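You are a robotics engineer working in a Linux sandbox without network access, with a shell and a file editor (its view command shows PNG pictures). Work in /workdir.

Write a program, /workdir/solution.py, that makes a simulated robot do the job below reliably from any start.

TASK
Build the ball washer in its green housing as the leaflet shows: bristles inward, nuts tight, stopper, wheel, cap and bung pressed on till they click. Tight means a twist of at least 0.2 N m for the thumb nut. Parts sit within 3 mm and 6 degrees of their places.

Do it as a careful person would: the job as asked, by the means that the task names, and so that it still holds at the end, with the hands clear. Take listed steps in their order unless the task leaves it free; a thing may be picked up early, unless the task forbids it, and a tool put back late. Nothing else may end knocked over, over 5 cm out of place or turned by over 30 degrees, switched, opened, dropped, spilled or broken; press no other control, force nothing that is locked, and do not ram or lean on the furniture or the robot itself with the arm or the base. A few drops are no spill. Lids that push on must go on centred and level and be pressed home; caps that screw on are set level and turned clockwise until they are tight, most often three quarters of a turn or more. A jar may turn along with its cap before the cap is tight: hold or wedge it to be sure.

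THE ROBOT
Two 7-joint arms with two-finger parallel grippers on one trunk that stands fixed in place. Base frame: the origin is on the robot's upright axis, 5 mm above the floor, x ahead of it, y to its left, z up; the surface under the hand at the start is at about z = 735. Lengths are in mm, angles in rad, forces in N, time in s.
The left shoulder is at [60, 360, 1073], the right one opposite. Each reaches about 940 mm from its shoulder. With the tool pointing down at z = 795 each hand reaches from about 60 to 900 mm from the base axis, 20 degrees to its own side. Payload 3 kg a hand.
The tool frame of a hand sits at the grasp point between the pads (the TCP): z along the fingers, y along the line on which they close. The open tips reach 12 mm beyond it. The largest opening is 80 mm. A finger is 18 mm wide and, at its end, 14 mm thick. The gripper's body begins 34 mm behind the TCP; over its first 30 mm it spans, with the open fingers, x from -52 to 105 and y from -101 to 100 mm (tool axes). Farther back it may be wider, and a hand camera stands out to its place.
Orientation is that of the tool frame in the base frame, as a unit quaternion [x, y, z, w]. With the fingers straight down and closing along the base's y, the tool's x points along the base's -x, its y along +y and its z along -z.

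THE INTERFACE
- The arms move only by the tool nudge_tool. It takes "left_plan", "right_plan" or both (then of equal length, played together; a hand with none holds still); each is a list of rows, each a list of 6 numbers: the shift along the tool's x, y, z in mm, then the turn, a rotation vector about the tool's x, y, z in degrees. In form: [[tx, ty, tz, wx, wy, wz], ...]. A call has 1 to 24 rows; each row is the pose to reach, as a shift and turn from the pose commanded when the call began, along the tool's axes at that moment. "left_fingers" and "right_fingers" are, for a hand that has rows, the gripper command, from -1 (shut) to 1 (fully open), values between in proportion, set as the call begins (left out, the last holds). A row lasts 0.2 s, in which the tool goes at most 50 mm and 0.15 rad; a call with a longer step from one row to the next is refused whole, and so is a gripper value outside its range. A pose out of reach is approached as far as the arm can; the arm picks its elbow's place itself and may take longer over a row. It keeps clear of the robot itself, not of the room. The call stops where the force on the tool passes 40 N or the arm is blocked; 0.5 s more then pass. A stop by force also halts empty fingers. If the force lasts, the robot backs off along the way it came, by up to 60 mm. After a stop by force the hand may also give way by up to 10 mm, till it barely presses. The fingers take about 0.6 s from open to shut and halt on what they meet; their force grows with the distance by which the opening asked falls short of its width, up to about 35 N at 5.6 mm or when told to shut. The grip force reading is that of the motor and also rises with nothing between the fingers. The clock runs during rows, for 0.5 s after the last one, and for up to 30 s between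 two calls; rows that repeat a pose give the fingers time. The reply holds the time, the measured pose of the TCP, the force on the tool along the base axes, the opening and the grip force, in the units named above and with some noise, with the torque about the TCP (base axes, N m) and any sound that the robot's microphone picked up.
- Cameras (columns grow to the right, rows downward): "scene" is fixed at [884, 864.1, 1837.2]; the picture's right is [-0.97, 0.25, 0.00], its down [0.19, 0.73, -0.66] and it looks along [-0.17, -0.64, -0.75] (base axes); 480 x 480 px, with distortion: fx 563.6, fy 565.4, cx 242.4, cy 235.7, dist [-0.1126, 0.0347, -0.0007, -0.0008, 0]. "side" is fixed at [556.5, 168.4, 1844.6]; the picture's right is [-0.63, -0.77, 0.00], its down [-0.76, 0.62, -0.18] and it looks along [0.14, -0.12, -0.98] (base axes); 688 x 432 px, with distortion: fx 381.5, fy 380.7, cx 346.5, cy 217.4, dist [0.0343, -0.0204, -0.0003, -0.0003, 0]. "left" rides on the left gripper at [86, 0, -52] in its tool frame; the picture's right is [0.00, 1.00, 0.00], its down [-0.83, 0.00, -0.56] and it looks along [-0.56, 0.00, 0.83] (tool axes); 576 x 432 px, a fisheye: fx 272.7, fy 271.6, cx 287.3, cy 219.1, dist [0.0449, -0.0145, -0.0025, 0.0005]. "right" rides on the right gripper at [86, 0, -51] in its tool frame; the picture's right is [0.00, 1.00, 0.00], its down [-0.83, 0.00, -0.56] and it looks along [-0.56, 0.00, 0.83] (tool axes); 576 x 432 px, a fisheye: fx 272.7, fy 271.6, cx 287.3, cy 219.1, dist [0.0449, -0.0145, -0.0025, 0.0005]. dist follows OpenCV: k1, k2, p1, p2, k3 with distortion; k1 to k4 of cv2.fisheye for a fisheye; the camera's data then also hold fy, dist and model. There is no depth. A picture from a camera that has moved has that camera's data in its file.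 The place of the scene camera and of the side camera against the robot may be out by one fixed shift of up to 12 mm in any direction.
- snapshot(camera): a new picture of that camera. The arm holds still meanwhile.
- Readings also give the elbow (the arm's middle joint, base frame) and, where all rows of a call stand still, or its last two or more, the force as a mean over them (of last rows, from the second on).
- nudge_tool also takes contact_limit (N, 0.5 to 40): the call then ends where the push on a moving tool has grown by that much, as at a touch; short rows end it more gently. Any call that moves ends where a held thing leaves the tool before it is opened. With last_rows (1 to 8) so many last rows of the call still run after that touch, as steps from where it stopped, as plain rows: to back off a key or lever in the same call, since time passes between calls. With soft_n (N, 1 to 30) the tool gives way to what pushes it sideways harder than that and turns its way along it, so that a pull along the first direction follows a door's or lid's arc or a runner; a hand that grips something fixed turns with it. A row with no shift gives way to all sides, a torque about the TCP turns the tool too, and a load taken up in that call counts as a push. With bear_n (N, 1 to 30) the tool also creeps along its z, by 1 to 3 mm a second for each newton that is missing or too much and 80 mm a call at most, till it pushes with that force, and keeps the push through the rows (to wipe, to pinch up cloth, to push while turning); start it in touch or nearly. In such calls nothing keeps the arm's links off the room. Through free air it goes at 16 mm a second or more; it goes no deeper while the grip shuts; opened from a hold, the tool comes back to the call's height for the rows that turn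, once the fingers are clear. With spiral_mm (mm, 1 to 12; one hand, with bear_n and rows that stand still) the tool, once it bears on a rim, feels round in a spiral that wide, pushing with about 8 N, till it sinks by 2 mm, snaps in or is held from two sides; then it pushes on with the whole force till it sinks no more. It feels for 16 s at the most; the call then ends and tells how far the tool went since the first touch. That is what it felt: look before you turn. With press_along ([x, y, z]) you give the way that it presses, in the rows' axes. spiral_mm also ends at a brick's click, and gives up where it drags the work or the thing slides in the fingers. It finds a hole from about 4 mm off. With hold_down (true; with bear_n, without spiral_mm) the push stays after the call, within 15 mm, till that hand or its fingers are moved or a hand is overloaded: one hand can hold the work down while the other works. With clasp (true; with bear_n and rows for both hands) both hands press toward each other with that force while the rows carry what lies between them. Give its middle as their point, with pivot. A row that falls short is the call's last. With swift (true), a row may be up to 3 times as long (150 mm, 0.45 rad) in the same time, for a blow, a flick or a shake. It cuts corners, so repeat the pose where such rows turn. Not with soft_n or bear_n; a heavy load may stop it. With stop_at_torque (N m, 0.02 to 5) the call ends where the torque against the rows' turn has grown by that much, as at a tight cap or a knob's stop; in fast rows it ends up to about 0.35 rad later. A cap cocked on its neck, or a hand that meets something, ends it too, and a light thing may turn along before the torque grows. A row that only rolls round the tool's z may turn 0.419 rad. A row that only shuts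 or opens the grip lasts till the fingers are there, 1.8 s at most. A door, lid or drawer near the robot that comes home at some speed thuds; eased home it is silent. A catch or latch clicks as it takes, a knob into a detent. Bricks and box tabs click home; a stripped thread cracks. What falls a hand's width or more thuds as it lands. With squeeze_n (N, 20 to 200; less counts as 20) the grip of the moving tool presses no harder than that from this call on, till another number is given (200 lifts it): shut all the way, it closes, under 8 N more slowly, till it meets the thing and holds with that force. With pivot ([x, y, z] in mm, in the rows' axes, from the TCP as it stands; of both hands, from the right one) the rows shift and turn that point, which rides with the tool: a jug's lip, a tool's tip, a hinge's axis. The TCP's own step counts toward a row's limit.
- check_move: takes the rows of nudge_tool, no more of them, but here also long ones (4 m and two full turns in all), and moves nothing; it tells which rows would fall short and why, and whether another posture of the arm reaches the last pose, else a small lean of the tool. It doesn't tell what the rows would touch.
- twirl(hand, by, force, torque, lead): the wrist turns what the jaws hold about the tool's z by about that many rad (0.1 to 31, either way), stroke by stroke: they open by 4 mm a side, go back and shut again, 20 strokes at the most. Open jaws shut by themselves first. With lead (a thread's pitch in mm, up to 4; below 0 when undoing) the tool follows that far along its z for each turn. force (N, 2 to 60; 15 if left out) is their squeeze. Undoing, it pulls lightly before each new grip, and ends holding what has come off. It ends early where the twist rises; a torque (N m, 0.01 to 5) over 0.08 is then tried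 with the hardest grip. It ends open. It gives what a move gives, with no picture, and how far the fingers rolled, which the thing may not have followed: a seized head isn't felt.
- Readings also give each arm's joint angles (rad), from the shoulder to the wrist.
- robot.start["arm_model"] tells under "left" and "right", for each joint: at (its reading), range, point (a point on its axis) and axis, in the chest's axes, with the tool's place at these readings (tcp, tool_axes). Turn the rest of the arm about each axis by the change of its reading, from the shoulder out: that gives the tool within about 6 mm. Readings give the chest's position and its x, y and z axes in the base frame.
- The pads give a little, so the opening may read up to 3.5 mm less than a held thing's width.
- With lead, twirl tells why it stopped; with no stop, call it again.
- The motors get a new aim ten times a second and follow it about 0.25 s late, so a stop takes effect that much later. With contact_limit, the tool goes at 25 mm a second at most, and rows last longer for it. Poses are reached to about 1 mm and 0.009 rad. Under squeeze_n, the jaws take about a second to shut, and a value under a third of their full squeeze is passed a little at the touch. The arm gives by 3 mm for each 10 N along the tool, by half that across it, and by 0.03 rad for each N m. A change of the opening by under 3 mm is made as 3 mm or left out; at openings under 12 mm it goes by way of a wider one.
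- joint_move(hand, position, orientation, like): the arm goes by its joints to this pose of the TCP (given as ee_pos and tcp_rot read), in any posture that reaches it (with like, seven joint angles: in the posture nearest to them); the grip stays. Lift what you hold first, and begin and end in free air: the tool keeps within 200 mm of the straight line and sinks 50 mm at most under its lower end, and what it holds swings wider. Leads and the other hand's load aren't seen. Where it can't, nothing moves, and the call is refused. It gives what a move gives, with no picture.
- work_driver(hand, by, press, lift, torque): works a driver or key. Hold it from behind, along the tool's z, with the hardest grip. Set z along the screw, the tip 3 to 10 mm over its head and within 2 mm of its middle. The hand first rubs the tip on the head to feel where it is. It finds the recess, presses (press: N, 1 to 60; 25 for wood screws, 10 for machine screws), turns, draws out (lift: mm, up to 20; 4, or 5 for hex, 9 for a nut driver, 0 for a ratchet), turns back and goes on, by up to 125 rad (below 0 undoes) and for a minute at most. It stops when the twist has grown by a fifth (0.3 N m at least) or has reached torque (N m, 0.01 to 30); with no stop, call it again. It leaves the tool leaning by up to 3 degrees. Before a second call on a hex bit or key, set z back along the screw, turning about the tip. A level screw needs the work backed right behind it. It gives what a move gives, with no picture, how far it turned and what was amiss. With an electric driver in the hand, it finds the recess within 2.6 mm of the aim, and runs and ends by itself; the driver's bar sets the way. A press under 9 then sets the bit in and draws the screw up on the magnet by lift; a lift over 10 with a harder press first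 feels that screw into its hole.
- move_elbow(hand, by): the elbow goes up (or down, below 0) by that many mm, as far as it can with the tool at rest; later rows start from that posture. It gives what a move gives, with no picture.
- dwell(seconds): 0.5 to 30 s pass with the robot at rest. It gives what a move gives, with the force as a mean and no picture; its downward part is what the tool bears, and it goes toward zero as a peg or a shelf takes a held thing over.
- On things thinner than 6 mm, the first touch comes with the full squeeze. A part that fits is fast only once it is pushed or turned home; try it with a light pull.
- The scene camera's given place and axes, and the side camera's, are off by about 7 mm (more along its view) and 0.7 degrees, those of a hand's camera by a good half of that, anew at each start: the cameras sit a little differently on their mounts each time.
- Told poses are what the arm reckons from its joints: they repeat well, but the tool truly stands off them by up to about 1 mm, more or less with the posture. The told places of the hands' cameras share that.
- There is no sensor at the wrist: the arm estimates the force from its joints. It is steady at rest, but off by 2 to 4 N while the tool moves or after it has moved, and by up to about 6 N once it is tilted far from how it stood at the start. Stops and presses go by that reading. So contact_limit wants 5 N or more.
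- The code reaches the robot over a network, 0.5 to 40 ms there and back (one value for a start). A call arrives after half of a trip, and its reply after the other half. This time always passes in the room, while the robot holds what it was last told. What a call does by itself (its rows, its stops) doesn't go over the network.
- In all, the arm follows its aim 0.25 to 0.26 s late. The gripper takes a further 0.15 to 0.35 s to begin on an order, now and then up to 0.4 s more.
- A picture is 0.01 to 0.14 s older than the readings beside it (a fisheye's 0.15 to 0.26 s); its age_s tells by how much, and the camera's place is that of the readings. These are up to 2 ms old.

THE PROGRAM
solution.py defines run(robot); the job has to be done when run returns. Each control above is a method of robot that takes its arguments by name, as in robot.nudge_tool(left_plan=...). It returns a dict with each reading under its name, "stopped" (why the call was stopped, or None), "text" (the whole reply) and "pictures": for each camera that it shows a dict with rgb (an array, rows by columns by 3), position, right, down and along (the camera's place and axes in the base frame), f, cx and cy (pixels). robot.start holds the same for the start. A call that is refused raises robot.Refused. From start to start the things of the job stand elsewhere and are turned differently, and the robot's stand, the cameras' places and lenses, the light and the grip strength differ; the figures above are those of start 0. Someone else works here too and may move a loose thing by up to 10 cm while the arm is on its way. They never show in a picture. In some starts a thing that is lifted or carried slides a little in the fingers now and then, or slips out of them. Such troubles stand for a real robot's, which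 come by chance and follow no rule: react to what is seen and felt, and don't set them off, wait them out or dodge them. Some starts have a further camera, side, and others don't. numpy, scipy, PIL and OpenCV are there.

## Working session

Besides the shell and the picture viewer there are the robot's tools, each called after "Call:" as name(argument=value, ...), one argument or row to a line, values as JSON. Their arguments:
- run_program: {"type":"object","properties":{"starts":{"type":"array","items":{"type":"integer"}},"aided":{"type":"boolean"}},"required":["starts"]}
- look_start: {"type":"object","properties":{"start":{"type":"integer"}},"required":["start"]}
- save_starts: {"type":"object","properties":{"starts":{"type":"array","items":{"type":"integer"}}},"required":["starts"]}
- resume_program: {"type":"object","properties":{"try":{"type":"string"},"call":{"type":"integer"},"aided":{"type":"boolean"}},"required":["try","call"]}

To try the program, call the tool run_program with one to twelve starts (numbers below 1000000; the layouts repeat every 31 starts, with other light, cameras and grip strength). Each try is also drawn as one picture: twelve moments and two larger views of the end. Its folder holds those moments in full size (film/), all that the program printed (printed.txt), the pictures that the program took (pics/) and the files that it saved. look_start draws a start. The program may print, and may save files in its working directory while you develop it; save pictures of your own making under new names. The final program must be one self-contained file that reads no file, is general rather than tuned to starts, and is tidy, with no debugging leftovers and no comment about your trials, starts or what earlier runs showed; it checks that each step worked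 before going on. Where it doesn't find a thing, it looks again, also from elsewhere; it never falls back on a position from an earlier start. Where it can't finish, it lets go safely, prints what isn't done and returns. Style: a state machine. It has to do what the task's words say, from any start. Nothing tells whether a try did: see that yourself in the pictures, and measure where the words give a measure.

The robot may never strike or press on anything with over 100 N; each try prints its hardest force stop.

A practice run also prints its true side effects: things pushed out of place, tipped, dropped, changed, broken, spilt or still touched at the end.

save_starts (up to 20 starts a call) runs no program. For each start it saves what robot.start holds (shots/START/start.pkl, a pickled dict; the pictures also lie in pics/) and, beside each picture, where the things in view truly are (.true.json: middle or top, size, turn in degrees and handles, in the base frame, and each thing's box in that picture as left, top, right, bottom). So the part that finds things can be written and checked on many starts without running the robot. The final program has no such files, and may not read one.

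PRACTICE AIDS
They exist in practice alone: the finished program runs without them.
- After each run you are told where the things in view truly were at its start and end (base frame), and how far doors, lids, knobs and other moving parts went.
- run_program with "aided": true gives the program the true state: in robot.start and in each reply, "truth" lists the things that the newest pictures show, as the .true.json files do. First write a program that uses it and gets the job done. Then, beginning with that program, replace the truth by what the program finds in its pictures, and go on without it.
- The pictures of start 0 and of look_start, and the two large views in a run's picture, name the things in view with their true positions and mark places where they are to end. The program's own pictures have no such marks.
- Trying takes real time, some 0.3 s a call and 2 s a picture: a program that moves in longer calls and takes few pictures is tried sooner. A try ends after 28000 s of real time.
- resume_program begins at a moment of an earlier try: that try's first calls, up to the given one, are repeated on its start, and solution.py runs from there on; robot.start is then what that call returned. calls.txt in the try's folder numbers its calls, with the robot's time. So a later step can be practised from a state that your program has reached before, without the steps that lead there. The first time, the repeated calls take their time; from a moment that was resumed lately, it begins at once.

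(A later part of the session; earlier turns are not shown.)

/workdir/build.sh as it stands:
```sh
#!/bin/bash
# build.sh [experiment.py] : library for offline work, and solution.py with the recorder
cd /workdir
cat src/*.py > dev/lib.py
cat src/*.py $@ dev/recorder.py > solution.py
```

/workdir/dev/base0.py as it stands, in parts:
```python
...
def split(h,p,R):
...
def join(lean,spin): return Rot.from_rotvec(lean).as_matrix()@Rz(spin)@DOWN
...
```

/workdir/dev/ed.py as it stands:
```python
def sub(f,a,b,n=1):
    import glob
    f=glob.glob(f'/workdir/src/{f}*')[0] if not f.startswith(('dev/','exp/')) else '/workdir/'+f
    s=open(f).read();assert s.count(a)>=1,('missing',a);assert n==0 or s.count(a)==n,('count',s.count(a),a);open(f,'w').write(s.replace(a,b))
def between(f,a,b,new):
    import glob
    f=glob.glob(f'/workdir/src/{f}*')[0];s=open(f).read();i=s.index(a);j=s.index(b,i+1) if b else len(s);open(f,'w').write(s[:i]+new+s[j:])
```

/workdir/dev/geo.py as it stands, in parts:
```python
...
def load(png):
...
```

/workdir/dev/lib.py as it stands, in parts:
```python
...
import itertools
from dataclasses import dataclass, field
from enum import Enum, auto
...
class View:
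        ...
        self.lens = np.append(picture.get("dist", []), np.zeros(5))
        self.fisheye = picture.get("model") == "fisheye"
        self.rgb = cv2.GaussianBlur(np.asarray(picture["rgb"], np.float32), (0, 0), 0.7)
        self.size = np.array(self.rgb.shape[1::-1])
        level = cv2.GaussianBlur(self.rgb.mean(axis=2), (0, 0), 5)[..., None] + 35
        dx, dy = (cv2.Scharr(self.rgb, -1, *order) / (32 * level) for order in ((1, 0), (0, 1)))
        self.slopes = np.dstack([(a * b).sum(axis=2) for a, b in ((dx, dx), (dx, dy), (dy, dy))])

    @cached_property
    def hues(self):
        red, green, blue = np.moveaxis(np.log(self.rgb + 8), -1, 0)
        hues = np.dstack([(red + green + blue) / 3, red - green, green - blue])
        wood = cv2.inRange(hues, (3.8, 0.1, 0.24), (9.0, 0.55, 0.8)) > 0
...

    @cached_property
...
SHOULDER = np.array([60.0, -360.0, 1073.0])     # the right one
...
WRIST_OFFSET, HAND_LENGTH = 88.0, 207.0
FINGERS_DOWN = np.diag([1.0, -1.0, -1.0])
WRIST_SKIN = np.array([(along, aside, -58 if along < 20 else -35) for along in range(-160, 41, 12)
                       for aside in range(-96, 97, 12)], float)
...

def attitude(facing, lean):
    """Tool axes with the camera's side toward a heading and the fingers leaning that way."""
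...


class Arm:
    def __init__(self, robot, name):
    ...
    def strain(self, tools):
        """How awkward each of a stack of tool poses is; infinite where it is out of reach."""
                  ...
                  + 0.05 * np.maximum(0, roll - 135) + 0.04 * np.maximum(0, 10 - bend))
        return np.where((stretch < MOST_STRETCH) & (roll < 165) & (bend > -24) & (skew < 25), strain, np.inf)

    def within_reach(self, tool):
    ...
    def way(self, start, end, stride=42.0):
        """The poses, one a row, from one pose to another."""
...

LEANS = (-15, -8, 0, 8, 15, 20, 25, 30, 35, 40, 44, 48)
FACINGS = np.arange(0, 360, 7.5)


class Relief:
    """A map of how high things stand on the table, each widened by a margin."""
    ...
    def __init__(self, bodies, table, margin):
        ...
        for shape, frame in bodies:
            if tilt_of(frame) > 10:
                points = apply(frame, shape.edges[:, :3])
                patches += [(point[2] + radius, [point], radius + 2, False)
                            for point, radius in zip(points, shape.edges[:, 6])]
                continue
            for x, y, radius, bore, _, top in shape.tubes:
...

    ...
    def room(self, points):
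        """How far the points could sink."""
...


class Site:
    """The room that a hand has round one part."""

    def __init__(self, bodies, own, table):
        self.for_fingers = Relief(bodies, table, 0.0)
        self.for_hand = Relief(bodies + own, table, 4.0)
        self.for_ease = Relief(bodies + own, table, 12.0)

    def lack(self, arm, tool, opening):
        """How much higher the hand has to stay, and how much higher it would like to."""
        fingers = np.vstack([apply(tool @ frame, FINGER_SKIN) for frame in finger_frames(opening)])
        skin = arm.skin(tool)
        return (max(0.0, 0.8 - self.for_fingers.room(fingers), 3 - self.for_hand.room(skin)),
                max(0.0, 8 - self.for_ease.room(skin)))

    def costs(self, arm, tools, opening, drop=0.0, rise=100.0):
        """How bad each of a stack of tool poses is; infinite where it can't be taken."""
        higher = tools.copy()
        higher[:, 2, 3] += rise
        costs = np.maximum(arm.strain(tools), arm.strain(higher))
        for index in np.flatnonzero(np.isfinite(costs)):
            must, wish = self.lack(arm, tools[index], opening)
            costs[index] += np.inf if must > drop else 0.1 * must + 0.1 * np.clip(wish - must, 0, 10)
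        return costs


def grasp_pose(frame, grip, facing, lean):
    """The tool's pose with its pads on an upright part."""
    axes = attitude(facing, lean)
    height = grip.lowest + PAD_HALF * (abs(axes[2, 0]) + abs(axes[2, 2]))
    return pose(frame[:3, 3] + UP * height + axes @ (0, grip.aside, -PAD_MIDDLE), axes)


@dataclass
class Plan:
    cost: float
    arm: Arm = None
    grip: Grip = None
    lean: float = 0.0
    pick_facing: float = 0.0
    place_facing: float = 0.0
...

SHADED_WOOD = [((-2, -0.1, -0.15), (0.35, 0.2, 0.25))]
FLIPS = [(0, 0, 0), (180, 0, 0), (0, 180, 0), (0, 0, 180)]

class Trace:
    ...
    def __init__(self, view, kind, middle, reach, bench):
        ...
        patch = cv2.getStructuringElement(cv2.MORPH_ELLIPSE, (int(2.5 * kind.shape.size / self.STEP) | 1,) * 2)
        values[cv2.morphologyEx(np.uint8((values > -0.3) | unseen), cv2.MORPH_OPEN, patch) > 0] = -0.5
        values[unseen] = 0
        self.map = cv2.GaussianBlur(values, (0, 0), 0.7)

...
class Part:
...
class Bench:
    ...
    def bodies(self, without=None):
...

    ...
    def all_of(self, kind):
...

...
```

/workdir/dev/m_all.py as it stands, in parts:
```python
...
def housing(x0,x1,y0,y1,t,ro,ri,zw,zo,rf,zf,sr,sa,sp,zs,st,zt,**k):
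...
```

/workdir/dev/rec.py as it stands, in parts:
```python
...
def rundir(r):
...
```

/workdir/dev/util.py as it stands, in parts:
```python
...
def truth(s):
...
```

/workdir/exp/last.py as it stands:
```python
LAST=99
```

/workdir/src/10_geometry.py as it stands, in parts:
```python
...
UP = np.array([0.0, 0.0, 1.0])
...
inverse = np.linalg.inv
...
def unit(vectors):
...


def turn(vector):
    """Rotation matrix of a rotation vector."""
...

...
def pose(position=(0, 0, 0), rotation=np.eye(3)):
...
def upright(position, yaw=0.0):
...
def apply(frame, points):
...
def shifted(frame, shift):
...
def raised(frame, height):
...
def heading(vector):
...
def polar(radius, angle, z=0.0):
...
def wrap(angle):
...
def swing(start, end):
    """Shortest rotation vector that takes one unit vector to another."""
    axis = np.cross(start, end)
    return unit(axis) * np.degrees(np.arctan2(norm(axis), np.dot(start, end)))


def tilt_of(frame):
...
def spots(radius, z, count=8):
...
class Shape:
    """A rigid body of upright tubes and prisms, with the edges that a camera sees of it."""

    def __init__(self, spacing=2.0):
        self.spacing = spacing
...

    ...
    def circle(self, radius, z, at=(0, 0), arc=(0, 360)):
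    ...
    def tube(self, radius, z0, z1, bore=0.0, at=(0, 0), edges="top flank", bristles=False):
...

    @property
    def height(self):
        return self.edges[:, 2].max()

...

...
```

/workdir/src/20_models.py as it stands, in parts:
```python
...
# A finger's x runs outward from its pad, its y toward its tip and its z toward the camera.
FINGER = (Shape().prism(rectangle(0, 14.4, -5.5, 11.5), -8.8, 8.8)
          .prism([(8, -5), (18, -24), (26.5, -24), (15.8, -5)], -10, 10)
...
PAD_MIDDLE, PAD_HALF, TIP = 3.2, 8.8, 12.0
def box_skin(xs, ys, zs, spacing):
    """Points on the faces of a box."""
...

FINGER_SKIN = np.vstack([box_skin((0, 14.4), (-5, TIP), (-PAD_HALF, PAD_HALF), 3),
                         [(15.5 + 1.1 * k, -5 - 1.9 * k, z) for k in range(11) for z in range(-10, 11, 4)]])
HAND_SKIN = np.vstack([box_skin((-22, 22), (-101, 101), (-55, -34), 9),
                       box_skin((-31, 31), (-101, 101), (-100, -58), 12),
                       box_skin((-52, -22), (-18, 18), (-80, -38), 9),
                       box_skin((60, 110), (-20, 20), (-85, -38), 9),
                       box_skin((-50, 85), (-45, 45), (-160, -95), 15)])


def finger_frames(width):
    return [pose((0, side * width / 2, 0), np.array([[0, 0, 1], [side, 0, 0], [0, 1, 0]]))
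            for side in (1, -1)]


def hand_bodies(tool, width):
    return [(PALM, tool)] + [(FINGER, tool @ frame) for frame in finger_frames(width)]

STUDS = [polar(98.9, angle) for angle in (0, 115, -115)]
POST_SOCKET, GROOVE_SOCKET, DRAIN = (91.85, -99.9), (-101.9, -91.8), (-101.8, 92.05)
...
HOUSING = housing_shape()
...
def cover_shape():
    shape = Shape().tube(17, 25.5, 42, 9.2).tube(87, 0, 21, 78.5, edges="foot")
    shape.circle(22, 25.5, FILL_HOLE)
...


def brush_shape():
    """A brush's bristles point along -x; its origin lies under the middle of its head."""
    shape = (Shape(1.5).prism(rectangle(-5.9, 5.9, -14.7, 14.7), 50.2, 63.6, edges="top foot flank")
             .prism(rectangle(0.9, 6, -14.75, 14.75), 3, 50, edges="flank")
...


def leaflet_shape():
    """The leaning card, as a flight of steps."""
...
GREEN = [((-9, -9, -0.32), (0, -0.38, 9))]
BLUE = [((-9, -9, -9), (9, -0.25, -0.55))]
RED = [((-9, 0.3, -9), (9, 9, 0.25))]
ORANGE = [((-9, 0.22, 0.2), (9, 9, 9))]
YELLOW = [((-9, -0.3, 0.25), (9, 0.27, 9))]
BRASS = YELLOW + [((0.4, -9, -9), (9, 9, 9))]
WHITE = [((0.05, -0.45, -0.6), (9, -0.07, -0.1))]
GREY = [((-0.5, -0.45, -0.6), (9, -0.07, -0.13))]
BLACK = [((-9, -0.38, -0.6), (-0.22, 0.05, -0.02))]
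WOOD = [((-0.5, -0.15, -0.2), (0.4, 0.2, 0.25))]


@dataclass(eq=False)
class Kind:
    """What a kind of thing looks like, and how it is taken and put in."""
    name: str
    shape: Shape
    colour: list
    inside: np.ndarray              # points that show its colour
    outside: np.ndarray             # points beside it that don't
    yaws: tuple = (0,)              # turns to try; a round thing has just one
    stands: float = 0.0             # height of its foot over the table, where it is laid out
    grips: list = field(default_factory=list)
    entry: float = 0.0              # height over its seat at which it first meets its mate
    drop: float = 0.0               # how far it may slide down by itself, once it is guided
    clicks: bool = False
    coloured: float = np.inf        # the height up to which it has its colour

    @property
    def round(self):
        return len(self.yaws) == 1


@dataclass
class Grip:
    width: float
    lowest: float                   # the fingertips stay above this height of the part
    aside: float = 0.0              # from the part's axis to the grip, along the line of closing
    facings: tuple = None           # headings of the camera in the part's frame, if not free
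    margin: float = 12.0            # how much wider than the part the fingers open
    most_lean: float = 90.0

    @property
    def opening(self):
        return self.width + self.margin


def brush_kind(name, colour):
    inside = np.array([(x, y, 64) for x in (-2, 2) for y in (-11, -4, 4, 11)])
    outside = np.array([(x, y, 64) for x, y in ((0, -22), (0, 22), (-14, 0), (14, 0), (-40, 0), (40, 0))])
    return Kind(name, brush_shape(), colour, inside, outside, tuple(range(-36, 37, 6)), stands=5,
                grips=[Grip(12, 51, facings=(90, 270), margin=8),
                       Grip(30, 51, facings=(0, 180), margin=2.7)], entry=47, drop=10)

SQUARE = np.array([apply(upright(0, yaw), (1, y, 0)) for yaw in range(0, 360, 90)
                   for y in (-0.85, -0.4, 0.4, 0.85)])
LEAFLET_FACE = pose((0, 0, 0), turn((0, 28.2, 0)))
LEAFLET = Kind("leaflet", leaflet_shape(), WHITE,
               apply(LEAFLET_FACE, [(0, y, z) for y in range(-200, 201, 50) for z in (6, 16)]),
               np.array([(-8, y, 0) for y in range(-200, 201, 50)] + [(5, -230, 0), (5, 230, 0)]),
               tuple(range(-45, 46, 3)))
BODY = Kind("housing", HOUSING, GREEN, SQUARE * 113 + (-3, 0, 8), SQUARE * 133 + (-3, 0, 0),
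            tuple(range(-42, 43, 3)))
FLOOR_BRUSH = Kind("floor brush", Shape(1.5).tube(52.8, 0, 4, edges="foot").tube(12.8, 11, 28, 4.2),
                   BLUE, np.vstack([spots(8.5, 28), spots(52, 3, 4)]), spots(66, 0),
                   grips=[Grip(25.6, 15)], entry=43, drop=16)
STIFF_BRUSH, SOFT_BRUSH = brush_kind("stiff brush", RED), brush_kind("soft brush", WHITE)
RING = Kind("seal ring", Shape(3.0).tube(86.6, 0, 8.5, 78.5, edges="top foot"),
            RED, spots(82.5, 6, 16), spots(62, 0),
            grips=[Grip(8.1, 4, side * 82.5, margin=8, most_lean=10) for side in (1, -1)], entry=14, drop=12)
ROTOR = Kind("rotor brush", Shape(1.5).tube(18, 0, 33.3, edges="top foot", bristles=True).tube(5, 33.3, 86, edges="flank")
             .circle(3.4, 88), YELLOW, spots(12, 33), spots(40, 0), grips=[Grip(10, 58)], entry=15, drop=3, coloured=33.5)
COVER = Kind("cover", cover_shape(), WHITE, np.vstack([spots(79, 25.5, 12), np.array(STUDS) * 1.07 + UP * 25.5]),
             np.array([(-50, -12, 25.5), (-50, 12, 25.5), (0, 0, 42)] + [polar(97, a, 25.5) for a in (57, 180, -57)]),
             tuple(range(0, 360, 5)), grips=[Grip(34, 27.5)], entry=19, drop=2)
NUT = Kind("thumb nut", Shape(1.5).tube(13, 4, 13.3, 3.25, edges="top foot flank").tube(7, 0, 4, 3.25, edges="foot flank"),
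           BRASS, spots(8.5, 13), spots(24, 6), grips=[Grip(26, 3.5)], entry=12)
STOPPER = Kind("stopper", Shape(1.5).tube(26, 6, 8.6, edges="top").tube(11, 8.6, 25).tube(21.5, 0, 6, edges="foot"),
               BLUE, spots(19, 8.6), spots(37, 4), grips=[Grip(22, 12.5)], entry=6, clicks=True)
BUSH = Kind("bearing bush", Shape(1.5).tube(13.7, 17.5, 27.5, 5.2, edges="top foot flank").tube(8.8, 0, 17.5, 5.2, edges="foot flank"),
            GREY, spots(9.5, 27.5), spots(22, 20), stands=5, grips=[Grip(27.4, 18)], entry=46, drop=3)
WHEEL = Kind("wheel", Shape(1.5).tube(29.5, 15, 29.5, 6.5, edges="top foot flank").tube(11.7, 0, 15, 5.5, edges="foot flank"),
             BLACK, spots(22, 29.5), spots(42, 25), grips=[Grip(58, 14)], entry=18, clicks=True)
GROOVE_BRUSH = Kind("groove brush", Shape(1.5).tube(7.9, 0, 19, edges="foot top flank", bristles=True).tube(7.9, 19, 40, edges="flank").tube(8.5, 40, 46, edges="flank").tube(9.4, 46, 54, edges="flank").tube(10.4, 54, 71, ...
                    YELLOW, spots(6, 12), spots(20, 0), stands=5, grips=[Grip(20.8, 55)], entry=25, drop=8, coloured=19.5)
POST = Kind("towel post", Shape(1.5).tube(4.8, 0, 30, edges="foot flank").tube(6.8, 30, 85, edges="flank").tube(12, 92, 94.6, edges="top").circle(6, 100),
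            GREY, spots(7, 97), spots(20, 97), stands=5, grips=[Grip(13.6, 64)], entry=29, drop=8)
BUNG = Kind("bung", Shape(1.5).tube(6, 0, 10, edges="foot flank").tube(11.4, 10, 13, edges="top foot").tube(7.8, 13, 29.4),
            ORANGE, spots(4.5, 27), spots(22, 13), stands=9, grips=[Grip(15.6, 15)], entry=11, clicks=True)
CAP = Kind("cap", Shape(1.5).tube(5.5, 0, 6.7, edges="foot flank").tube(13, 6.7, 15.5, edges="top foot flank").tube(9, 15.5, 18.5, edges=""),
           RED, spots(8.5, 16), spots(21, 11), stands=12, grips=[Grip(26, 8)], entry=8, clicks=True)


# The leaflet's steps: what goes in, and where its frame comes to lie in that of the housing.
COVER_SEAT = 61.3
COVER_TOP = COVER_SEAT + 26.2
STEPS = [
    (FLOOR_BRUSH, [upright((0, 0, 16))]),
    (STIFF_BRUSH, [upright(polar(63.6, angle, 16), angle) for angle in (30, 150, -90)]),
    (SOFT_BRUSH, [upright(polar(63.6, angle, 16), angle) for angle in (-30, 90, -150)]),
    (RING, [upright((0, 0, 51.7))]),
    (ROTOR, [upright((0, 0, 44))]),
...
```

```bash
cd /workdir && cp -r src dev/src_v1 && cd dev && python - <<'E'
from ed import *
from util import truth
import glob,numpy as np
print(max(np.ptp([t['yaw'] for t in truth(int(p.split('/')[-1])) if t['name'] in('stiff brush','soft brush')] or [0]) for p in glob.glob('/workdir/shots/*')))
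sub('10','''    axis = np.cross(start, end)
''','''    axis = np.cross(start, np.add(end, (1e-7, 2e-7, 3e-7)))
''')
sub('00','dataclass, field','dataclass, replace')
between('20','FINGER_SKIN = ','def finger_frames','''FINGER_SKIN = np.vstack([
    box_skin((0, 14.4), (-5, TIP), (-PAD_HALF, PAD_HALF), 3),
    [(15.5 + 1.1 * k, -5 - 1.9 * k, z) for k in range(11) for z in range(-10, 11, 4)]])
HAND_BOXES = np.array([[(-22, 22), (-101, 101), (-55, -34)], [(-31, 31), (-101, 101), (-100, -58)],
                       [(-52, -22), (-18, 18), (-80, -38)], [(60, 110), (-20, 20), (-85, -38)],
                       [(-50, 85), (-45, 45), (-160, -95)]])
HAND_SKIN = np.vstack([box_skin(*box, spacing) for box, spacing in zip(HAND_BOXES, (9, 12, 9, 9, 15))])


def attitude(facing, lean):
    """Tool axes with the camera's side toward a heading and the fingers leaning that way."""
    return turn(UP * facing) @ turn((0, -lean, 0)) @ turn((180, 0, 0))


''')
between('40','def attitude','class Arm','')
sub('40','FINGERS_DOWN = np.diag([1.0, -1.0, -1.0])\n','')
sub('20','''STUDS = [polar(98.9''','''@dataclass(eq=False)
class Hold:
    """A way to hold a part."""
    tool: np.ndarray                # the tool's pose in the part's frame
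    width: float
    opening: float
    cost: float

    @cached_property
    def boxes(self):
        """The room of the hand, with the fingers anywhere from shut to open."""
        return np.vstack([HAND_BOXES + (-3, 3), [
            [(-half, half), sorted(side * (np.array([self.width, self.opening]) / 2 + beyond)), (-40, end)]
            for half, beyond, end in ((PAD_HALF, (0, 15), TIP), (10, (8, 21), -5), (10.5, (13, 27), -14))
            for side in (1, -1)]])

    @cached_property
    def skin(self):
        return apply(self.tool, np.vstack([box_skin(*box, np.ptp(box[0]) / 4) for box in self.boxes]))

    @cached_property
    def spun(self):
        return [replace(self, tool=upright(0, yaw) @ self.tool) for yaw in range(0, 360, 90)]

    def sweeps(self, points, margin):
        """Whether the hand, coming in along its fingers, passes within a margin of any of the points."""
        points = apply(inverse(self.tool), points)[:, None]
        return ((points < self.boxes[:, :, 1] + margin).all(axis=2)
                & (points > self.boxes[:, :, 0] - margin)[..., :2].all(axis=2)).any()


LEANS = (-15, -8, 0, 8, 15, 20, 25, 30, 35, 40, 44, 48)
FACINGS = np.arange(0, 360, 7.5)


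def from_above(width, lowest, facings=(0,), margin=12.0, aside=0.0, leans=LEANS):
    """Holds with the fingertips above a height of the upright part."""
    holds = []
    for facing, lean in itertools.product(facings, leans):
        axes = attitude(facing, lean)
        pads = UP * (lowest + PAD_HALF * (abs(axes[2, 0]) + abs(axes[2, 2])))
        holds.append(Hold(pose(pads + axes @ (0, aside, -PAD_MIDDLE), axes), width, width + margin,
                          0.05 * abs(lean)))
    return holds


def from_any_side(width, middle, facings=(0,)):
    """Holds that pinch a point of the part, with the middle of the pads or near their tips."""
    return [Hold(pose(middle, attitude(facing, lean)) @ pose(-UP * depth), width, width + 9, cost)
            for facing in facings for lean in range(-165, 181, 15)
            for depth, cost in ((PAD_MIDDLE, 2), (TIP - 4, 4))]


STUDS = [polar(98.9''')
between('20','@dataclass(eq=False)\nclass Kind','SQUARE =','''@dataclass(eq=False)
class Kind:
    """What a kind of thing looks like, and how it is taken and put in."""
    name: str
    shape: Shape
    colour: list
    inside: np.ndarray              # points that show its colour
    outside: np.ndarray             # points beside it that don't
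    yaws: range = range(1)          # turns to try; a round thing has just one
    coloured: float = np.inf        # the height up to which it has its colour
    stands: float = 0.0             # height of its foot over the table, where it is laid out
    holds: list = ()
    spare_holds: list = ()          # to pick it up after a fall, and to pass it from hand to hand
    entry: float = 0.0              # height over its seat at which it first meets its mate
    drop: float = 0.0               # how far it may slide down by itself, once it is guided
    proud: float = 0.0              # height over its seat at which it rests till pressed or screwed
    clicks: bool = False

    @property
    def round(self):
        return len(self.yaws) == 1


def brush_kind(name, colour):
    inside = np.array([(x, y, 64) for x in (-2, 2) for y in (-11, -4, 4, 11)])
    outside = np.array([(x, y, 64) for x, y in ((0, -22), (0, 22), (-14, 0), (14, 0), (-40, 0), (40, 0))])
    return Kind(name, brush_shape(), colour, inside, outside, range(-60, 61, 6), stands=5, entry=47, drop=10,
                holds=from_above(12, 51, (90, 270), margin=8) + from_above(30, 51, (0, 180), margin=2.7),
                spare_holds=(from_any_side(30, (0, 0, 57), (0, 180)) + from_any_side(30, (1, 0, 26), (0, 180))
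                             + from_any_side(14, (-1, 0, 16), (90, 270))))


''')
between('20','LEAFLET = Kind','# The leaflet\'s steps','''LEAFLET = Kind(
    "leaflet", leaflet_shape(), WHITE,
    apply(LEAFLET_FACE, [(0, y, z) for y in range(-200, 201, 50) for z in (6, 16)]),
    np.array([(-8, y, 0) for y in range(-200, 201, 50)] + [(5, -230, 0), (5, 230, 0)]), range(-66, 67, 3))
BODY = Kind("housing", HOUSING, GREEN, SQUARE * 113 + (-3, 0, 8), SQUARE * 133 + (-3, 0, 0), range(-78, 79, 3))
FLOOR_BRUSH = Kind(
    "floor brush", Shape().tube(52.8, 0, 4, edges="foot").tube(12.8, 11, 28, 4.2),
    BLUE, np.vstack([spots(8.5, 28), spots(52, 3, 4)]), spots(66, 0),
    holds=from_above(25.6, 15), entry=43, drop=16)
STIFF_BRUSH, SOFT_BRUSH = brush_kind("stiff brush", RED), brush_kind("soft brush", WHITE)
RING = Kind(
    "seal ring", Shape(3.0).tube(86.6, 0, 8.5, 78.5, edges="top foot"), RED, spots(82.5, 6, 16), spots(62, 0),
    holds=[hold for aside in (82.5, -82.5) for hold in from_above(8.1, 4, margin=8, aside=aside, leans=(-8, 0, 8))],
    entry=14, drop=12)
ROTOR = Kind(
    "rotor brush",
    Shape().tube(18, 0, 33.3, edges="top foot", bristles=True).tube(5, 33.3, 86, edges="flank").circle(3.4, 88),
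    YELLOW, spots(12, 33), spots(40, 0), coloured=33.5,
    holds=from_above(10, 58), spare_holds=from_any_side(36, UP * 18), entry=15, drop=3)
COVER = Kind(
    "cover", cover_shape(), WHITE, np.vstack([spots(79, 25.5, 12), np.array(STUDS) * 1.07 + UP * 25.5]),
    np.array([(-50, -12, 25.5), (-50, 12, 25.5), (0, 0, 42)] + [polar(97, a, 25.5) for a in (57, 180, -57)]),
    range(0, 360, 5), holds=from_above(34, 27.5, FACINGS), entry=19, drop=2)
NUT = Kind(
    "thumb nut", Shape().tube(13, 4, 13.3, 3.25, edges="top foot flank").tube(7, 0, 4, 3.25, edges="foot flank"),
    BRASS, spots(8.5, 13), spots(24, 6),
    holds=from_above(26, 3.5), spare_holds=from_any_side(26, UP * 8.5), entry=12, proud=6)
STOPPER = Kind(
    "stopper", Shape().tube(26, 6, 8.6, edges="top").tube(11, 8.6, 25).tube(21.5, 0, 6, edges="foot"),
    BLUE, spots(19, 8.6), spots(37, 4),
    holds=from_above(22, 12.5), spare_holds=from_any_side(52, UP * 6), entry=6, proud=5, clicks=True)
BUSH = Kind(
    "bearing bush",
    Shape().tube(13.7, 17.5, 27.5, 5.2, edges="top foot flank").tube(8.8, 0, 17.5, 5.2, edges="foot flank"),
    GREY, spots(9.5, 27.5), spots(22, 20), stands=5, holds=from_above(27.4, 18),
    spare_holds=from_any_side(17.6, UP * 6) + from_any_side(27.4, UP * 21), entry=46, drop=3)
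WHEEL = Kind(
    "wheel",
    Shape().tube(29.5, 15, 29.5, 6.5, edges="top foot flank").tube(11.7, 0, 15, 5.5, edges="foot flank"),
    BLACK, spots(22, 29.5), spots(42, 25),
    holds=from_above(58, 14), spare_holds=from_any_side(58, UP * 21), entry=18, proud=5, clicks=True)
GROOVE_BRUSH = Kind(
    "groove brush",
    Shape().tube(7.9, 0, 19, edges="top foot flank", bristles=True).tube(7.9, 19, 40, edges="flank")
    .tube(8.5, 40, 46, edges="flank").tube(9.4, 46, 54, edges="flank").tube(10.4, 54, 71, edges="flank")
    .tube(6.9, 71, 77.5, edges="top"),
    YELLOW, spots(6, 12), spots(20, 0), coloured=19.5, stands=5,
    holds=from_above(20.8, 55), spare_holds=from_any_side(15.8, UP * 30), entry=25, drop=8)
POST = Kind(
    "towel post",
    Shape().tube(4.8, 0, 30, edges="foot flank").tube(6.8, 30, 85, edges="flank")
    .tube(12, 92, 94.6, edges="top").tube(6, 94.6, 100, edges="top"),
    GREY, spots(7, 97), spots(20, 97), stands=5, holds=from_above(13.6, 64),
    spare_holds=from_any_side(13.6, UP * 40) + from_any_side(9.6, UP * 16), entry=29, drop=8)
BUNG = Kind(
    "bung", Shape().tube(6, 0, 10, edges="foot flank").tube(11.4, 10, 13, edges="top foot").tube(7.8, 13, 29.4),
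    ORANGE, spots(4.5, 27), spots(22, 13), stands=9, holds=from_above(15.6, 15),
    spare_holds=from_any_side(22.8, UP * 9) + from_any_side(15.6, UP * 25), entry=11, proud=5, clicks=True)
CAP = Kind(
    "cap",
    Shape().tube(5.5, 0, 6.7, edges="foot flank").tube(13, 6.7, 15.5, edges="top foot flank")
    .tube(9, 15.5, 18.5, edges=""),
    RED, spots(8.5, 16), spots(21, 11), stands=12,
    holds=from_above(26, 8), spare_holds=from_any_side(26, UP * 11), entry=8, proud=4, clicks=True)


''')
sub('20','WOOD = [((-0.5, -0.15, -0.2), (0.4, 0.2, 0.25))]','WOOD = [((-2, -0.1, -0.15), (0.35, 0.2, 0.25))]')
sub('55','SHADED_WOOD = [((-2, -0.1, -0.15), (0.35, 0.2, 0.25))]\n','')
sub('55','SHADED_WOOD','WOOD')
sub('20','shape = Shape().tube(17, 25.5','shape = Shape(2.0).tube(17, 25.5')
sub('20','Shape(1.5).prism','Shape().prism')
sub('10','spacing=2.0):','spacing=1.5):')
sub('10','return self.edges[:, 2].max()','return self.skin[:, 2].max()')
sub('10','''    @property
    def middle''','''    @cached_property
    def middle''')

# ---- planning
sub('50','''LEANS = (-15, -8, 0, 8, 15, 20, 25, 30, 35, 40, 44, 48)
FACINGS = np.arange(0, 360, 7.5)
''','''LEFTWARD = np.array([0.0, 1.0, 0.0])
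ROLLS = np.array([turn(LEFTWARD * angle) for angle in range(0, 360, 15)])
SPINS = np.array([upright(0, yaw) for yaw in FACINGS])
HANDOVER_COST, MOST_HANDOVERS = 6.0, 3
''')
sub('50','''                points = apply(frame, shape.edges[:, :3])
                patches += [(point[2] + radius, [point], radius + 2, False)
                            for point, radius in zip(points, shape.edges[:, 6])]
''','''                patches += [(point[2], [point, point], 3, False) for point in apply(frame, shape.skin)]
''')
sub('50','if tilt_of(frame) > 10:','if tilt_of(frame) > 3:')
between('50','class Site:',None,'''class Site:
    """The room that a hand has round one part."""

    def __init__(self, kind, frame, bodies, table):
        self.kind, self.frame = kind, frame
        self.for_fingers = [Relief(bodies, table, margin) for margin in (0, 2)]
        self.for_hand = [Relief([*bodies, (kind.shape, frame)], table, margin) for margin in (4, 12)]

    def lack(self, arm, tool, opening):
        """How much higher the hand has to stay, and how cramped it is there."""
        fingers = np.vstack([apply(tool @ frame, FINGER_SKIN) for frame in finger_frames(opening)])
        skin = arm.skin(tool)
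        must = max(0.0, 0.8 - self.for_fingers[0].room(fingers), 3 - self.for_hand[0].room(skin))
        wishes = np.array([-self.for_fingers[1].room(fingers), 8 - self.for_hand[1].room(skin)])
        return must, 0.1 * (must + np.clip(wishes - must, 0, 10).sum())

    def costs(self, arm, hold, slack):
        """The frames that are the same to the part, and how bad a hold is at each: infinite where
        it is out of reach, or the hand has to stay higher than the slack."""
        frames = self.frame @ SPINS[:None if self.kind.round else 1]
        tools = frames @ hold.tool
        costs = hold.cost + np.maximum(arm.strain(tools), arm.strain(pose(UP * 100) @ tools))
        for index in np.flatnonzero(np.isfinite(costs)):
            must, cramp = self.lack(arm, tools[index], hold.opening)
            costs[index] += np.inf if must > slack else cramp + (0 if slack > 3 else 0.5 * must)
        return frames, costs

    def takes(self, arms, holds, slack):
        """The best take for each arm and hold that has one."""
        takes = []
        for arm, hold in itertools.product(arms, holds):
            frames, costs = self.costs(arm, hold, slack)
            if np.isfinite(costs.min()):
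                takes.append(Take(costs.min(), arm, hold, frames[np.argmin(costs)]))
        return takes


@dataclass
class Take:
    """An arm that holds a part at a frame."""
    cost: float
    arm: Arm = None
    hold: Hold = None
    frame: np.ndarray = None

    @property
    def tool(self):
        return self.frame @ self.hold.tool


def cheapest(routes):
    """The cheapest of some routes, each a list of takes; empty if there is none."""
    return min(routes, key=route_cost, default=[])


def route_cost(route):
    return sum(take.cost for take in route) if route else 100.0


def usable_holds(kind):
    return [*kind.holds, *(hold for hold in kind.spare_holds if not hold.sweeps(kind.shape.skin, -1.2))]


def meeting_strain(arm, axes):
    """How awkward each of a stack of tool axes is between the arms, pointing at the other hand."""
    across, _, along = np.moveaxis(axes * [[1], [arm.sense], [1]], -1, 0)
    level = across + across[:, 2:] / (1.001 - along[:, 2:]) * (along - UP)
    twist = np.abs(wrap(heading(level.T) - 215))
    return np.where((twist < 96) & (along[:, 2] < 0.1) & (np.abs(along[:, 0] - 0.2) < 0.33),
                    twist / 100 + np.abs(along[:, 0] - 0.1) + along[:, 2], np.inf)


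def handover(kind, giver, arm, hold):
    """The take with which an arm can hold a part along with the giver, or None."""
    for hold in hold.spun[:None if kind.round else 1]:
        given, taken = giver.hold.tool[:3, :3], hold.tool[:3, :3]
        if given[:, 2] @ taken[:, 2] < 0.1:
            axes = ROLLS @ turn(swing(unit(taken[:, 2] - given[:, 2]), arm.sense * LEFTWARD))
            costs = meeting_strain(giver.arm, axes @ given) + meeting_strain(arm, axes @ taken)
            if np.isfinite(costs.min()) and not (hold.sweeps(giver.hold.skin, 2) or giver.hold.sweeps(hold.skin, 2)):
                return Take(HANDOVER_COST + hold.cost + costs.min(), arm, hold, pose(0, axes[np.argmin(costs)]))
    return None


def direct_route(routes, places):
    return cheapest([*route, place] for route in routes for place in places
                    if place.arm is route[-1].arm and place.hold is route[-1].hold)


def passed_on(kind, routes, takers):
    """For each arm and hold, the cheapest of the routes that a handover can lengthen to it."""
    routes, longer = sorted(routes, key=route_cost), []
    for arm, hold in takers:
        for route in routes:
            if route[-1].arm is not arm and (take := handover(kind, route[-1], arm, hold)):
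                longer.append([*route, take])
                break
    return longer


def best_route(kind, arms, picks, places):
    """The takes from one of the picks to one of the places, with as few handovers as will do."""
    routes = [[pick] for pick in picks]
    route = direct_route(routes, places)
    for earlier in range(MOST_HANDOVERS):
        if not route and places:
            if earlier:
                routes = passed_on(kind, routes, itertools.product(arms, usable_holds(kind)))
            route = direct_route(passed_on(kind, routes, [(place.arm, place.hold) for place in places]), places)
    return route


def best_stroke(site, arms):
    """The take at which the best clockwise stroke on a nut begins, and the stroke's angle."""
    best, angle = Take(np.inf), 0.0
    for arm, hold in itertools.product(arms, NUT.holds):
        frames, costs = site.costs(arm, hold, 0)
        for first, count in itertools.product(range(len(frames)), range(4, 22)):
            cost = costs[np.arange(first, first - count, -1)].max() + 25 / count
            if cost < best.cost:
                best, angle = Take(cost, arm, hold, frames[first]), FACINGS[count - 1]
    return best, angle

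''')
sub('20','0.05 * abs(lean)))','0.03 * abs(lean)))')
sub('40','& (skew < 25), strain','& (skew < 25)\n                        & (along[:, 2] < -0.6), strain')
sub('55','''        values[cv2.morphologyEx(np.uint8((values > -0.3) | unseen), cv2.MORPH_OPEN, patch) > 0] = -0.5
''','''        foreign, own = (cv2.morphologyEx(np.uint8((values > level) | unseen), cv2.MORPH_OPEN, patch) > 0
                        for level in (-0.3, 0.5))
        values[own | foreign & (values < 0.5)] = -0.5       # patches that are too large to be the part
''')
E
cat > t_route.py <<'E'
from ctx import *
import time,types,multiprocessing as mp
cv2.setNumThreads(1)
def fake_arms():
    A=[]
    for n,s in(('right',1),('left',-1)):
        a=Arm.__new__(Arm);a.name=n;a.sense=s;a.shoulder=SHOULDER*(1,s,1);A.append(a)
    return A
ARMS=fake_arms()
def bench_of(run,upto=None):
    k=pickle.load(open(rundir(run)+'/kept.pkl','rb'))[0]
    B=Bench(np.array(k['fixtures']['HOUSING']));B.fixtures={eval(a):np.array(b) for a,b in k['fixtures'].items()}
    B.parts=[Part(eval(p[0]),np.array(p[1])) for p in k['parts']]
    for kind,seats in STEPS:
        if kind is upto or upto is None: break
        for p,s in zip(B.all_of(kind),seats): p.seat=s;p.frame=B.housing@s
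    return B
def site(B,p,f): return Site(p.kind,f,B.bodies(p),B.table)
def desc(t):
    z=t.hold.tool[:3,2];return f"{t.arm.name[0]}{t.hold.width:g}@{t.hold.tool[2,3]:.0f}/{np.degrees(np.arccos(-z[2])):.0f}"
def work(a):
    kind,rot=a;kind=eval(kind);B=bench_of('025_start40',kind);p=B.all_of(kind)[0];seat=dict(STEPS)[kind][0];out=[];t=time.time()
    H=usable_holds(kind);places=site(B,p,B.housing@seat).takes(ARMS,H,kind.drop)
    for yaw in (0,80,170,250):
        f=pose(apply(B.housing,(-185,0,0)),turn(UP*yaw)@turn(rot));f=raised(f,B.table-apply(f,kind.shape.skin)[:,2].min());f=shifted(f,-(f[:3,:3]@kind.shape.middle)*(1,1,0));p.frame=f
        picks=site(B,p,f).takes(ARMS,H,2);r=best_route(kind,ARMS,picks,places)
        out.append('>'.join(map(desc,r[:-1]))+f" {route_cost(r):.0f}" if r else f"none({len(picks)})")
    return f"{kind.name} {rot} {len(H)} {len(places)}: "+' | '.join(out)+f" {time.time()-t:.0f}s"
if __name__=='__main__':
    C=[('STIFF_BRUSH',(0,90,0)),('STIFF_BRUSH',(0,-90,0)),('STIFF_BRUSH',(90,0,0)),('NUT',(180,0,0)),('NUT',(90,0,0)),('ROTOR',(90,0,0)),('ROTOR',(103,0,0)),('STOPPER',(180,0,0)),('STOPPER',(133,0,0)),('BUSH',(74,0,0)),('BUSH',(180,0,0)),('WHEEL',(180,0,0)),('WHEEL',(40,0,0)),('GROOVE_BRUSH',(88,0,0)),('POST',(86,0,0)),('CAP',(180,0,0)),('CAP',(42,0,0)),('CAP',(90,0,0)),('BUNG',(102,0,0)),('BUNG',(180,0,0)),('BUNG',(62,0,0))]
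    for r in mp.Pool(2).imap(work,C): print(r)
E
cd .. && ./build.sh exp/last.py && cd dev && time python t_route.py 2>&1 | tail -30
```

```text
0.0
stiff brush (0, 90, 0) 277 14: none(16) | none(0) | none(18) | none(2) 18s
stiff brush (0, -90, 0) 277 14: none(31) | none(8) | none(25) | none(6) 25s
stiff brush (90, 0, 0) 277 14: none(14) | none(28) | none(16) | none(20) 17s
thumb nut (180, 0, 0) 60 6: none(2) | none(2) | none(2) | none(2) 11s
thumb nut (90, 0, 0) 60 6: none(3) | none(15) | none(2) | none(18) 5s
rotor brush (90, 0, 0) 48 21: none(20) | none(30) | none(20) | none(22) 8s
rotor brush (103, 0, 0) 48 21: none(28) | none(34) | none(26) | none(24) 8s
stopper (180, 0, 0) 60 24: none(18) | none(18) | none(18) | none(18) 11s
stopper (133, 0, 0) 60 24: none(24) | none(28) | none(20) | none(22) 12s
bearing bush (74, 0, 0) 90 43: none(15) | none(31) | none(12) | l27.4@33/48 5 16s
bearing bush (180, 0, 0) 90 43: none(26) | none(26) | none(26) | none(26) 21s
wheel (180, 0, 0) 60 47: none(10) | none(10) | none(10) | none(10) 15s
wheel (40, 0, 0) 60 47: r58@29/30 3 | l58@28/15 2 | l58@29/30 2 | r58@27/8 1 3s
groove brush (88, 0, 0) 48 23: none(3) | none(14) | none(0) | none(10) 4s
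towel post (86, 0, 0) 75 9: none(4) | none(26) | none(2) | none(16) 8s
cap (180, 0, 0) 60 20: none(8) | none(8) | none(8) | none(8) 11s
cap (42, 0, 0) 60 20: r26@23/35 4 | none(24) | l26@23/35 4 | r26@22/15 2 5s
cap (90, 0, 0) 60 20: none(3) | none(15) | none(2) | none(18) 5s
bung (102, 0, 0) 94 46: none(3) | none(32) | none(2) | none(29) 20s
bung (180, 0, 0) 94 46: none(20) | none(20) | none(20) | none(20) 33s
bung (62, 0, 0) 94 46: r15.6@30/48 7 | none(36) | l15.6@30/40 5 | l15.6@30/40 4 9s
real	2m16.552s
user	4m22.219s
sys	0m1.104s
```

```bash
cd /workdir/dev && python - <<'E'
from ed import *
between('50','def handover','def direct_route','''def handover(kind, giver, arm, hold):
    """The two takes with which the giver and another arm hold a part between them, if there are any."""
    for held in giver.hold.spun[:None if kind.round else 1]:
        given, taken = held.tool[:3, :3], hold.tool[:3, :3]
        if given[:, 2] @ taken[:, 2] < 0.1:
            axes = ROLLS @ turn(swing(unit(taken[:, 2] - given[:, 2]), arm.sense * LEFTWARD))
            costs = meeting_strain(giver.arm, axes @ given) + meeting_strain(arm, axes @ taken)
            if np.isfinite(costs.min()) and not (hold.sweeps(held.skin, 2) or held.sweeps(hold.skin, 2)):
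                frame = pose(0, axes[np.argmin(costs)])
                return [Take(HANDOVER_COST + costs.min(), giver.arm, held, frame), Take(hold.cost, arm, hold, frame)]
    return []


''')
sub('50','(take := handover','(takes := handover')
sub('50','[*route, take])','route + takes)')
between('20','def from_any_side','STUDS = [polar','''def from_any_side(width, middle, turns=((0, 0, 0),)):
    """Holds that pinch a point of the part along its y, or along that axis after one of the turns,
    with the middle of the pads or near their tips."""
    return [Hold(pose(middle, turn(first) @ attitude(0, lean)) @ pose(-UP * depth), width, width + 9, cost)
            for first in turns for lean in range(-165, 181, 15)
            for depth, cost in ((PAD_MIDDLE, 2), (TIP - 4, 4))]


''')
sub('20','''(from_any_side(30, (0, 0, 57), (0, 180)) + from_any_side(30, (1, 0, 26), (0, 180))
                             + from_any_side(14, (-1, 0, 16), (90, 270))))''','''(from_any_side(30, (0, 0, 57), [(0, 0, 0), (0, 0, 180)])
                             + from_any_side(30, (1, 0, 26), [(0, 0, 0), (0, 0, 180)])
                             + from_any_side(14, (-1, 0, 16), [(0, 0, 90), (0, 0, -90)])
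                             + from_any_side(64, (1, 0, 32), [(90, 0, 0), (-90, 0, 0)])))''')
E
sed -i "s/map(desc,r\[:-1\])/map(desc,r[:-1:2])/" t_route.py
cd .. && ./build.sh exp/last.py && cd dev && time python t_route.py 2>&1 | tail -30
```

```text
stiff brush (0, 90, 0) 373 14: l30@24/105>r30@65/20 14 | r64@32/90>l30@26/90>r30@66/25 23 | r30@57/90>l14@13/150>r30@66/25 20 | r64@32/90>l30@24/120>r30@66/25 22 8s
stiff brush (0, -90, 0) 373 14: l30@26/90>r30@66/40 14 | l64@32/90>r30@66/40 13 | l30@26/90>r30@66/25 12 | l64@32/90>r30@66/40 14 4s
stiff brush (90, 0, 0) 373 14: l14@15/105>r30@60/30 14 | l14@15/105>r30@60/30 13 | r64@32/90>l14@15/105>r30@66/25 19 | r64@32/90>l14@15/105>r30@66/25 20 11s
thumb nut (180, 0, 0) 60 6: l26@0/180>r26@18/35 13 | l26@0/180>r26@18/35 13 | l26@0/180>r26@18/35 13 | l26@0/180>r26@18/35 13 3s
thumb nut (90, 0, 0) 60 6: none(3) | none(15) | none(2) | none(18) 5s
rotor brush (90, 0, 0) 48 21: l36@18/90>r10@71/8 8 | l36@18/90>r10@71/8 8 | r36@18/90>l10@72/15 9 | r36@19/75>l10@72/15 9 2s
rotor brush (103, 0, 0) 48 21: l36@17/105>r10@71/8 9 | l36@17/105>r10@71/8 9 | r36@17/105>l10@72/15 9 | l36@18/90>r10@71/8 9 2s
stopper (180, 0, 0) 60 24: l52@3/180>r22@24/0 9 | l52@3/180>r22@24/0 9 | l52@3/180>r22@24/0 9 | l52@3/180>r22@24/0 9 3s
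stopper (133, 0, 0) 60 24: l52@4/135>r22@24/0 9 | l52@4/120>r22@24/0 8 | l52@5/105>r22@24/0 10 | l52@3/150>r22@24/0 9 3s
bearing bush (74, 0, 0) 90 43: l17.6@6/90>r27.4@31/8 12 | l17.6@7/75>r27.4@32/15 9 | r17.6@8/75>l27.4@32/15 13 | l27.4@33/48 5 3s
bearing bush (180, 0, 0) 90 43: l17.6@3/180>r27.4@31/8 10 | l17.6@3/180>r27.4@31/8 10 | l17.6@3/180>r27.4@31/8 10 | l17.6@3/180>r27.4@31/8 10 5s
wheel (180, 0, 0) 60 47: l58@18/180>r58@27/8 10 | l58@18/180>r58@27/8 10 | l58@18/180>r58@27/8 10 | l58@18/180>r58@27/8 10 4s
wheel (40, 0, 0) 60 47: r58@29/30 3 | l58@28/15 2 | l58@29/30 2 | r58@27/8 1 3s
groove brush (88, 0, 0) 48 23: l15.8@28/105>r20.8@67/0 12 | l15.8@30/90>r20.8@67/0 8 | none(0) | r15.8@30/90>l20.8@70/40 13 2s
towel post (86, 0, 0) 75 9: l9.6@16/90>r13.6@78/15 14 | l13.6@40/90>r13.6@78/15 12 | l9.6@16/90>r13.6@78/20 16 | l9.6@16/90>r13.6@78/20 15 2s
cap (180, 0, 0) 60 20: l26@3/180>r26@21/8 12 | l26@3/180>r26@21/8 12 | l26@3/180>r26@21/8 12 | l26@3/180>r26@21/8 12 3s
cap (42, 0, 0) 60 20: r26@23/35 4 | r26@14/30>l26@8/165>r26@22/15 18 | l26@23/35 4 | r26@22/15 2 4s
cap (90, 0, 0) 60 20: none(3) | none(15) | none(2) | none(18) 5s
bung (102, 0, 0) 94 46: l22.8@7/105>r15.6@29/20 13 | r22.8@7/120>l15.6@29/15 10 | r22.8@7/105>l15.6@29/15 12 | r22.8@5/120>l15.6@33/15 21 5s
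bung (180, 0, 0) 94 46: r22.8@6/150>l15.6@29/15 10 | r22.8@6/150>l15.6@29/15 10 | r22.8@6/150>l15.6@29/15 10 | r22.8@6/150>l15.6@29/15 10 5s
bung (62, 0, 0) 94 46: r15.6@30/48 7 | l15.6@27/45>r22.8@5/120>l15.6@29/15 19 | l15.6@30/40 5 | l15.6@30/40 4 8s
real	0m45.994s
user	1m26.175s
sys	0m0.499s
```

```bash
cd /workdir && grep -hE "==|insert|spiral|press|verify" runs/025_start40/notes.txt | sed -E 's/\[.(stopped|the (left|right)).*//' | cut -c1-90 | tr '\n' ';' | sed 's/; *\[[0-9]*\] ==/\n/g; s/\[[0-9]*\] //g; s/, /,/g'; echo; grep -E " turn " runs/025_start40/notes.txt | tail -17 | cut -c1-100
```

```text
== floor brush [0.0,0.0] left -15 165.0 136.06 25.6 2.86;insert 3.11 3.03 [-0.3,-1.2,2.3] [];verify [2.3,-1.7,-3.6] 0.48 0.51
 stiff brush [55.1,31.8] right 25 -10.31 23.56 30 2.12;insert 0.0 -0.21 [2.1,-0.6,0.1] ;verify [1.2,0.3,-0.1] 0.59 0.68
 stiff brush [-55.1,31.8] right 0 169.69 323.56 30 0.24;insert 0.0 -0.25 [0.2,-1.0,0.7] ;verify [0.7,-0.1,-0.5] 0.24 0.54
 stiff brush [0.0,-63.6] right 0 259.69 173.56 12 0.19;insert 0.0 -0.15 [0.2,-0.9,1.2] ;verify [0.1,-1.4,1.3] 0.3 0.61
 soft brush [55.1,-31.8] right -15 259.69 233.56 12 1.92;insert 0.0 0.06 [0.5,-0.2,0.6] ;verify [0.4,-0.2,-0.6] 0.49 0.6
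 soft brush [0.0,63.6] right 15 259.69 353.56 12 2.01;insert 0.0 45.22 [1.0,0.0,-1.0] ;spiral -0.36 [-0.6,-0.2,2.4] ;verify [0.2,-1.0,2.9] 0.73 0.55
 soft brush [-55.1,-31.8] right 0 -10.31 -156.44 30 0.35;insert 0.0 0.32 [-0.5,1.4,0.1] ;verify [2.2,-0.1,1.4] 0.47 0.73
 seal ring [0.0,0.0] right 0 232.5 263.56 8.1 0.94;insert 8.84 10.47 [-1.2,-0.9,2.5] [];verify [-0.9,-0.1,-0.8] 0.83 0.78
 rotor brush [0.0,0.0] right -8 172.5 203.56 10 0.58;insert 0.0 -0.34 [2.5,-0.4,-1.0] ;verify [-0.2,0.2,0.1] 0.49 0.83
 cover [0.0,0.0] left 25 356.71 346.06 34 2.19;insert 0.0 0.18 [-0.7,-0.8,-0.7] ;verify [-0.1,-0.9,0.4] 0.52 0.89
 thumb nut [98.9,0.0] right 35 217.5 16.06 26 2.51;insert 0.0 6.19 [1.7,-0.5,-0.5] ;verify [-1.1,-0.2,1.7] 0.1 0.66
 thumb nut [-41.8,89.6] left 0 90.0 113.56 26 0.14;insert 0.0 5.65 [2.1,-0.3,0.3] ;verify [0.5,-0.5,4.1] 0.58 0.77
 thumb nut [-41.8,-89.6] right 0 232.5 241.06 26 0.01;insert 0.0 10.56 [2.0,-0.2,0.4] ;spiral 6.46 [2.2,-0.5,7.6] ;verify [0.9,1.4,3.9] 0.09 0.69
 stopper [-50.0,0.0] right -8 172.5 211.06 22 0.59;insert 0.0 3.26 [2.0,-2.3,-0.7] ;spiral 1.77 [1.4,-2.0,6.2] ;press -0.02 [-6.9,-3.8,24.6] ['heard: snap'];verify [1.1,-0.4,-0.7] 0.29 0.74
 bearing bush [0.0,0.0] right -15 223.88 203.56 27.4 1.04;insert 0.0 17.71 [-0.1,1.1,0.9] ;spiral 0.52 [-0.7,0.9,6.9] ;verify [1.9,-0.3,-2.1] 1.02 0.76
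 wheel [0.0,0.0] right -8 217.5 203.56 58 0.69;insert 0.0 1.4 [0.3,-0.2,2.1] ;press -0.01 [-5.0,-4.0,24.4] ['heard: snap'];verify [2.8,0.8,-1.5] 0.45 0.79
 groove brush [-101.9,-91.8] left 0 118.88 91.06 20.8 0.05;insert 0.0 0.47 [0.4,0.3,1.4] ;verify [0.5,-0.5,-0.8] 0.34 0.73
 towel post [91.8,-99.9] right 25 36.38 346.06 13.6 2.61;insert 0.0 -0.79 [2.4,0.5,-0.2] ;verify [-0.9,0.1,-0.4] 0.21 0.74
 cap [0.0,0.0] right -8 225.0 203.56 26 0.74;insert 0.0 2.0 [0.7,-0.9,0.6] ;press 0.7 [-6.8,-5.4,24.9] ['heard: snap'];verify [-0.2,-1.0,1.3] 0.08 0.9
 bung [-101.8,92.0] left -15 142.5 121.06 15.6 1.22;insert 0.0 8.31 [1.0,0.5,1.1] ;spiral 4.71 [-0.1,0.3,8.9] ;press 0.32 [-7.3,3.7,24.4] ['heard: snap'];verify [-1.0,1.0,1.5] 0.31 0.76;
[1092] turn True 24.8 [-4.7, 4.9, -1.0] (824.0, 103.0, [0])
[1096] turn True 24.8 [-2.7, 2.3, -0.9] (824.0, 102.0, [0])
[1100] turn True 24.8 [-2.1, 4.1, -1.6] (824.0, 101.0, [0])
[1107] turn True 24.8 [2.7, 5.1, -0.7] (824.0, 101.0, [0])
[1111] turn True 24.8 [3.1, 4.7, -3.1] (824.0, 100.0, [0])
[1115] turn True 24.8 [2.4, 5.0, -1.1] (824.0, 100.0, [0])
[1119] turn False 24.5 [2.9, 2.6, -1.2] (824.0, 100.0, [0])
[1123] turn False 24.5 [1.1, 1.9, 0.9] (824.0, 100.0, [0])
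[1127] turn False 24.5 [2.2, 1.8, 0.1] (824.0, 100.0, [0])
[1131] turn False 24.5 [1.6, -0.2, -1.0] (824.0, 100.0, [0])
[1135] turn False 24.5 [-0.1, 0.7, -0.3] (824.0, 100.0, [0])
[1139] turn False 24.5 [0.1, 2.2, -1.2] (824.0, 100.0, [0])
[1143] turn False 24.5 [0.4, 1.5, -0.4] (824.0, 100.0, [0])
[1147] turn False 24.5 [1.1, 2.9, -0.3] (824.0, 100.0, [0])
[1152] turn True 24.8 [-2.3, 1.8, 0.4] (824.0, 98.0, [0])
[1160] turn True 24.8 [0.1, 4.1, 0.0] (824.0, 97.0, [0])
[1165] turn True 24.8 [4.5, 3.0, -1.7] (824.0, 96.0, [0])
```

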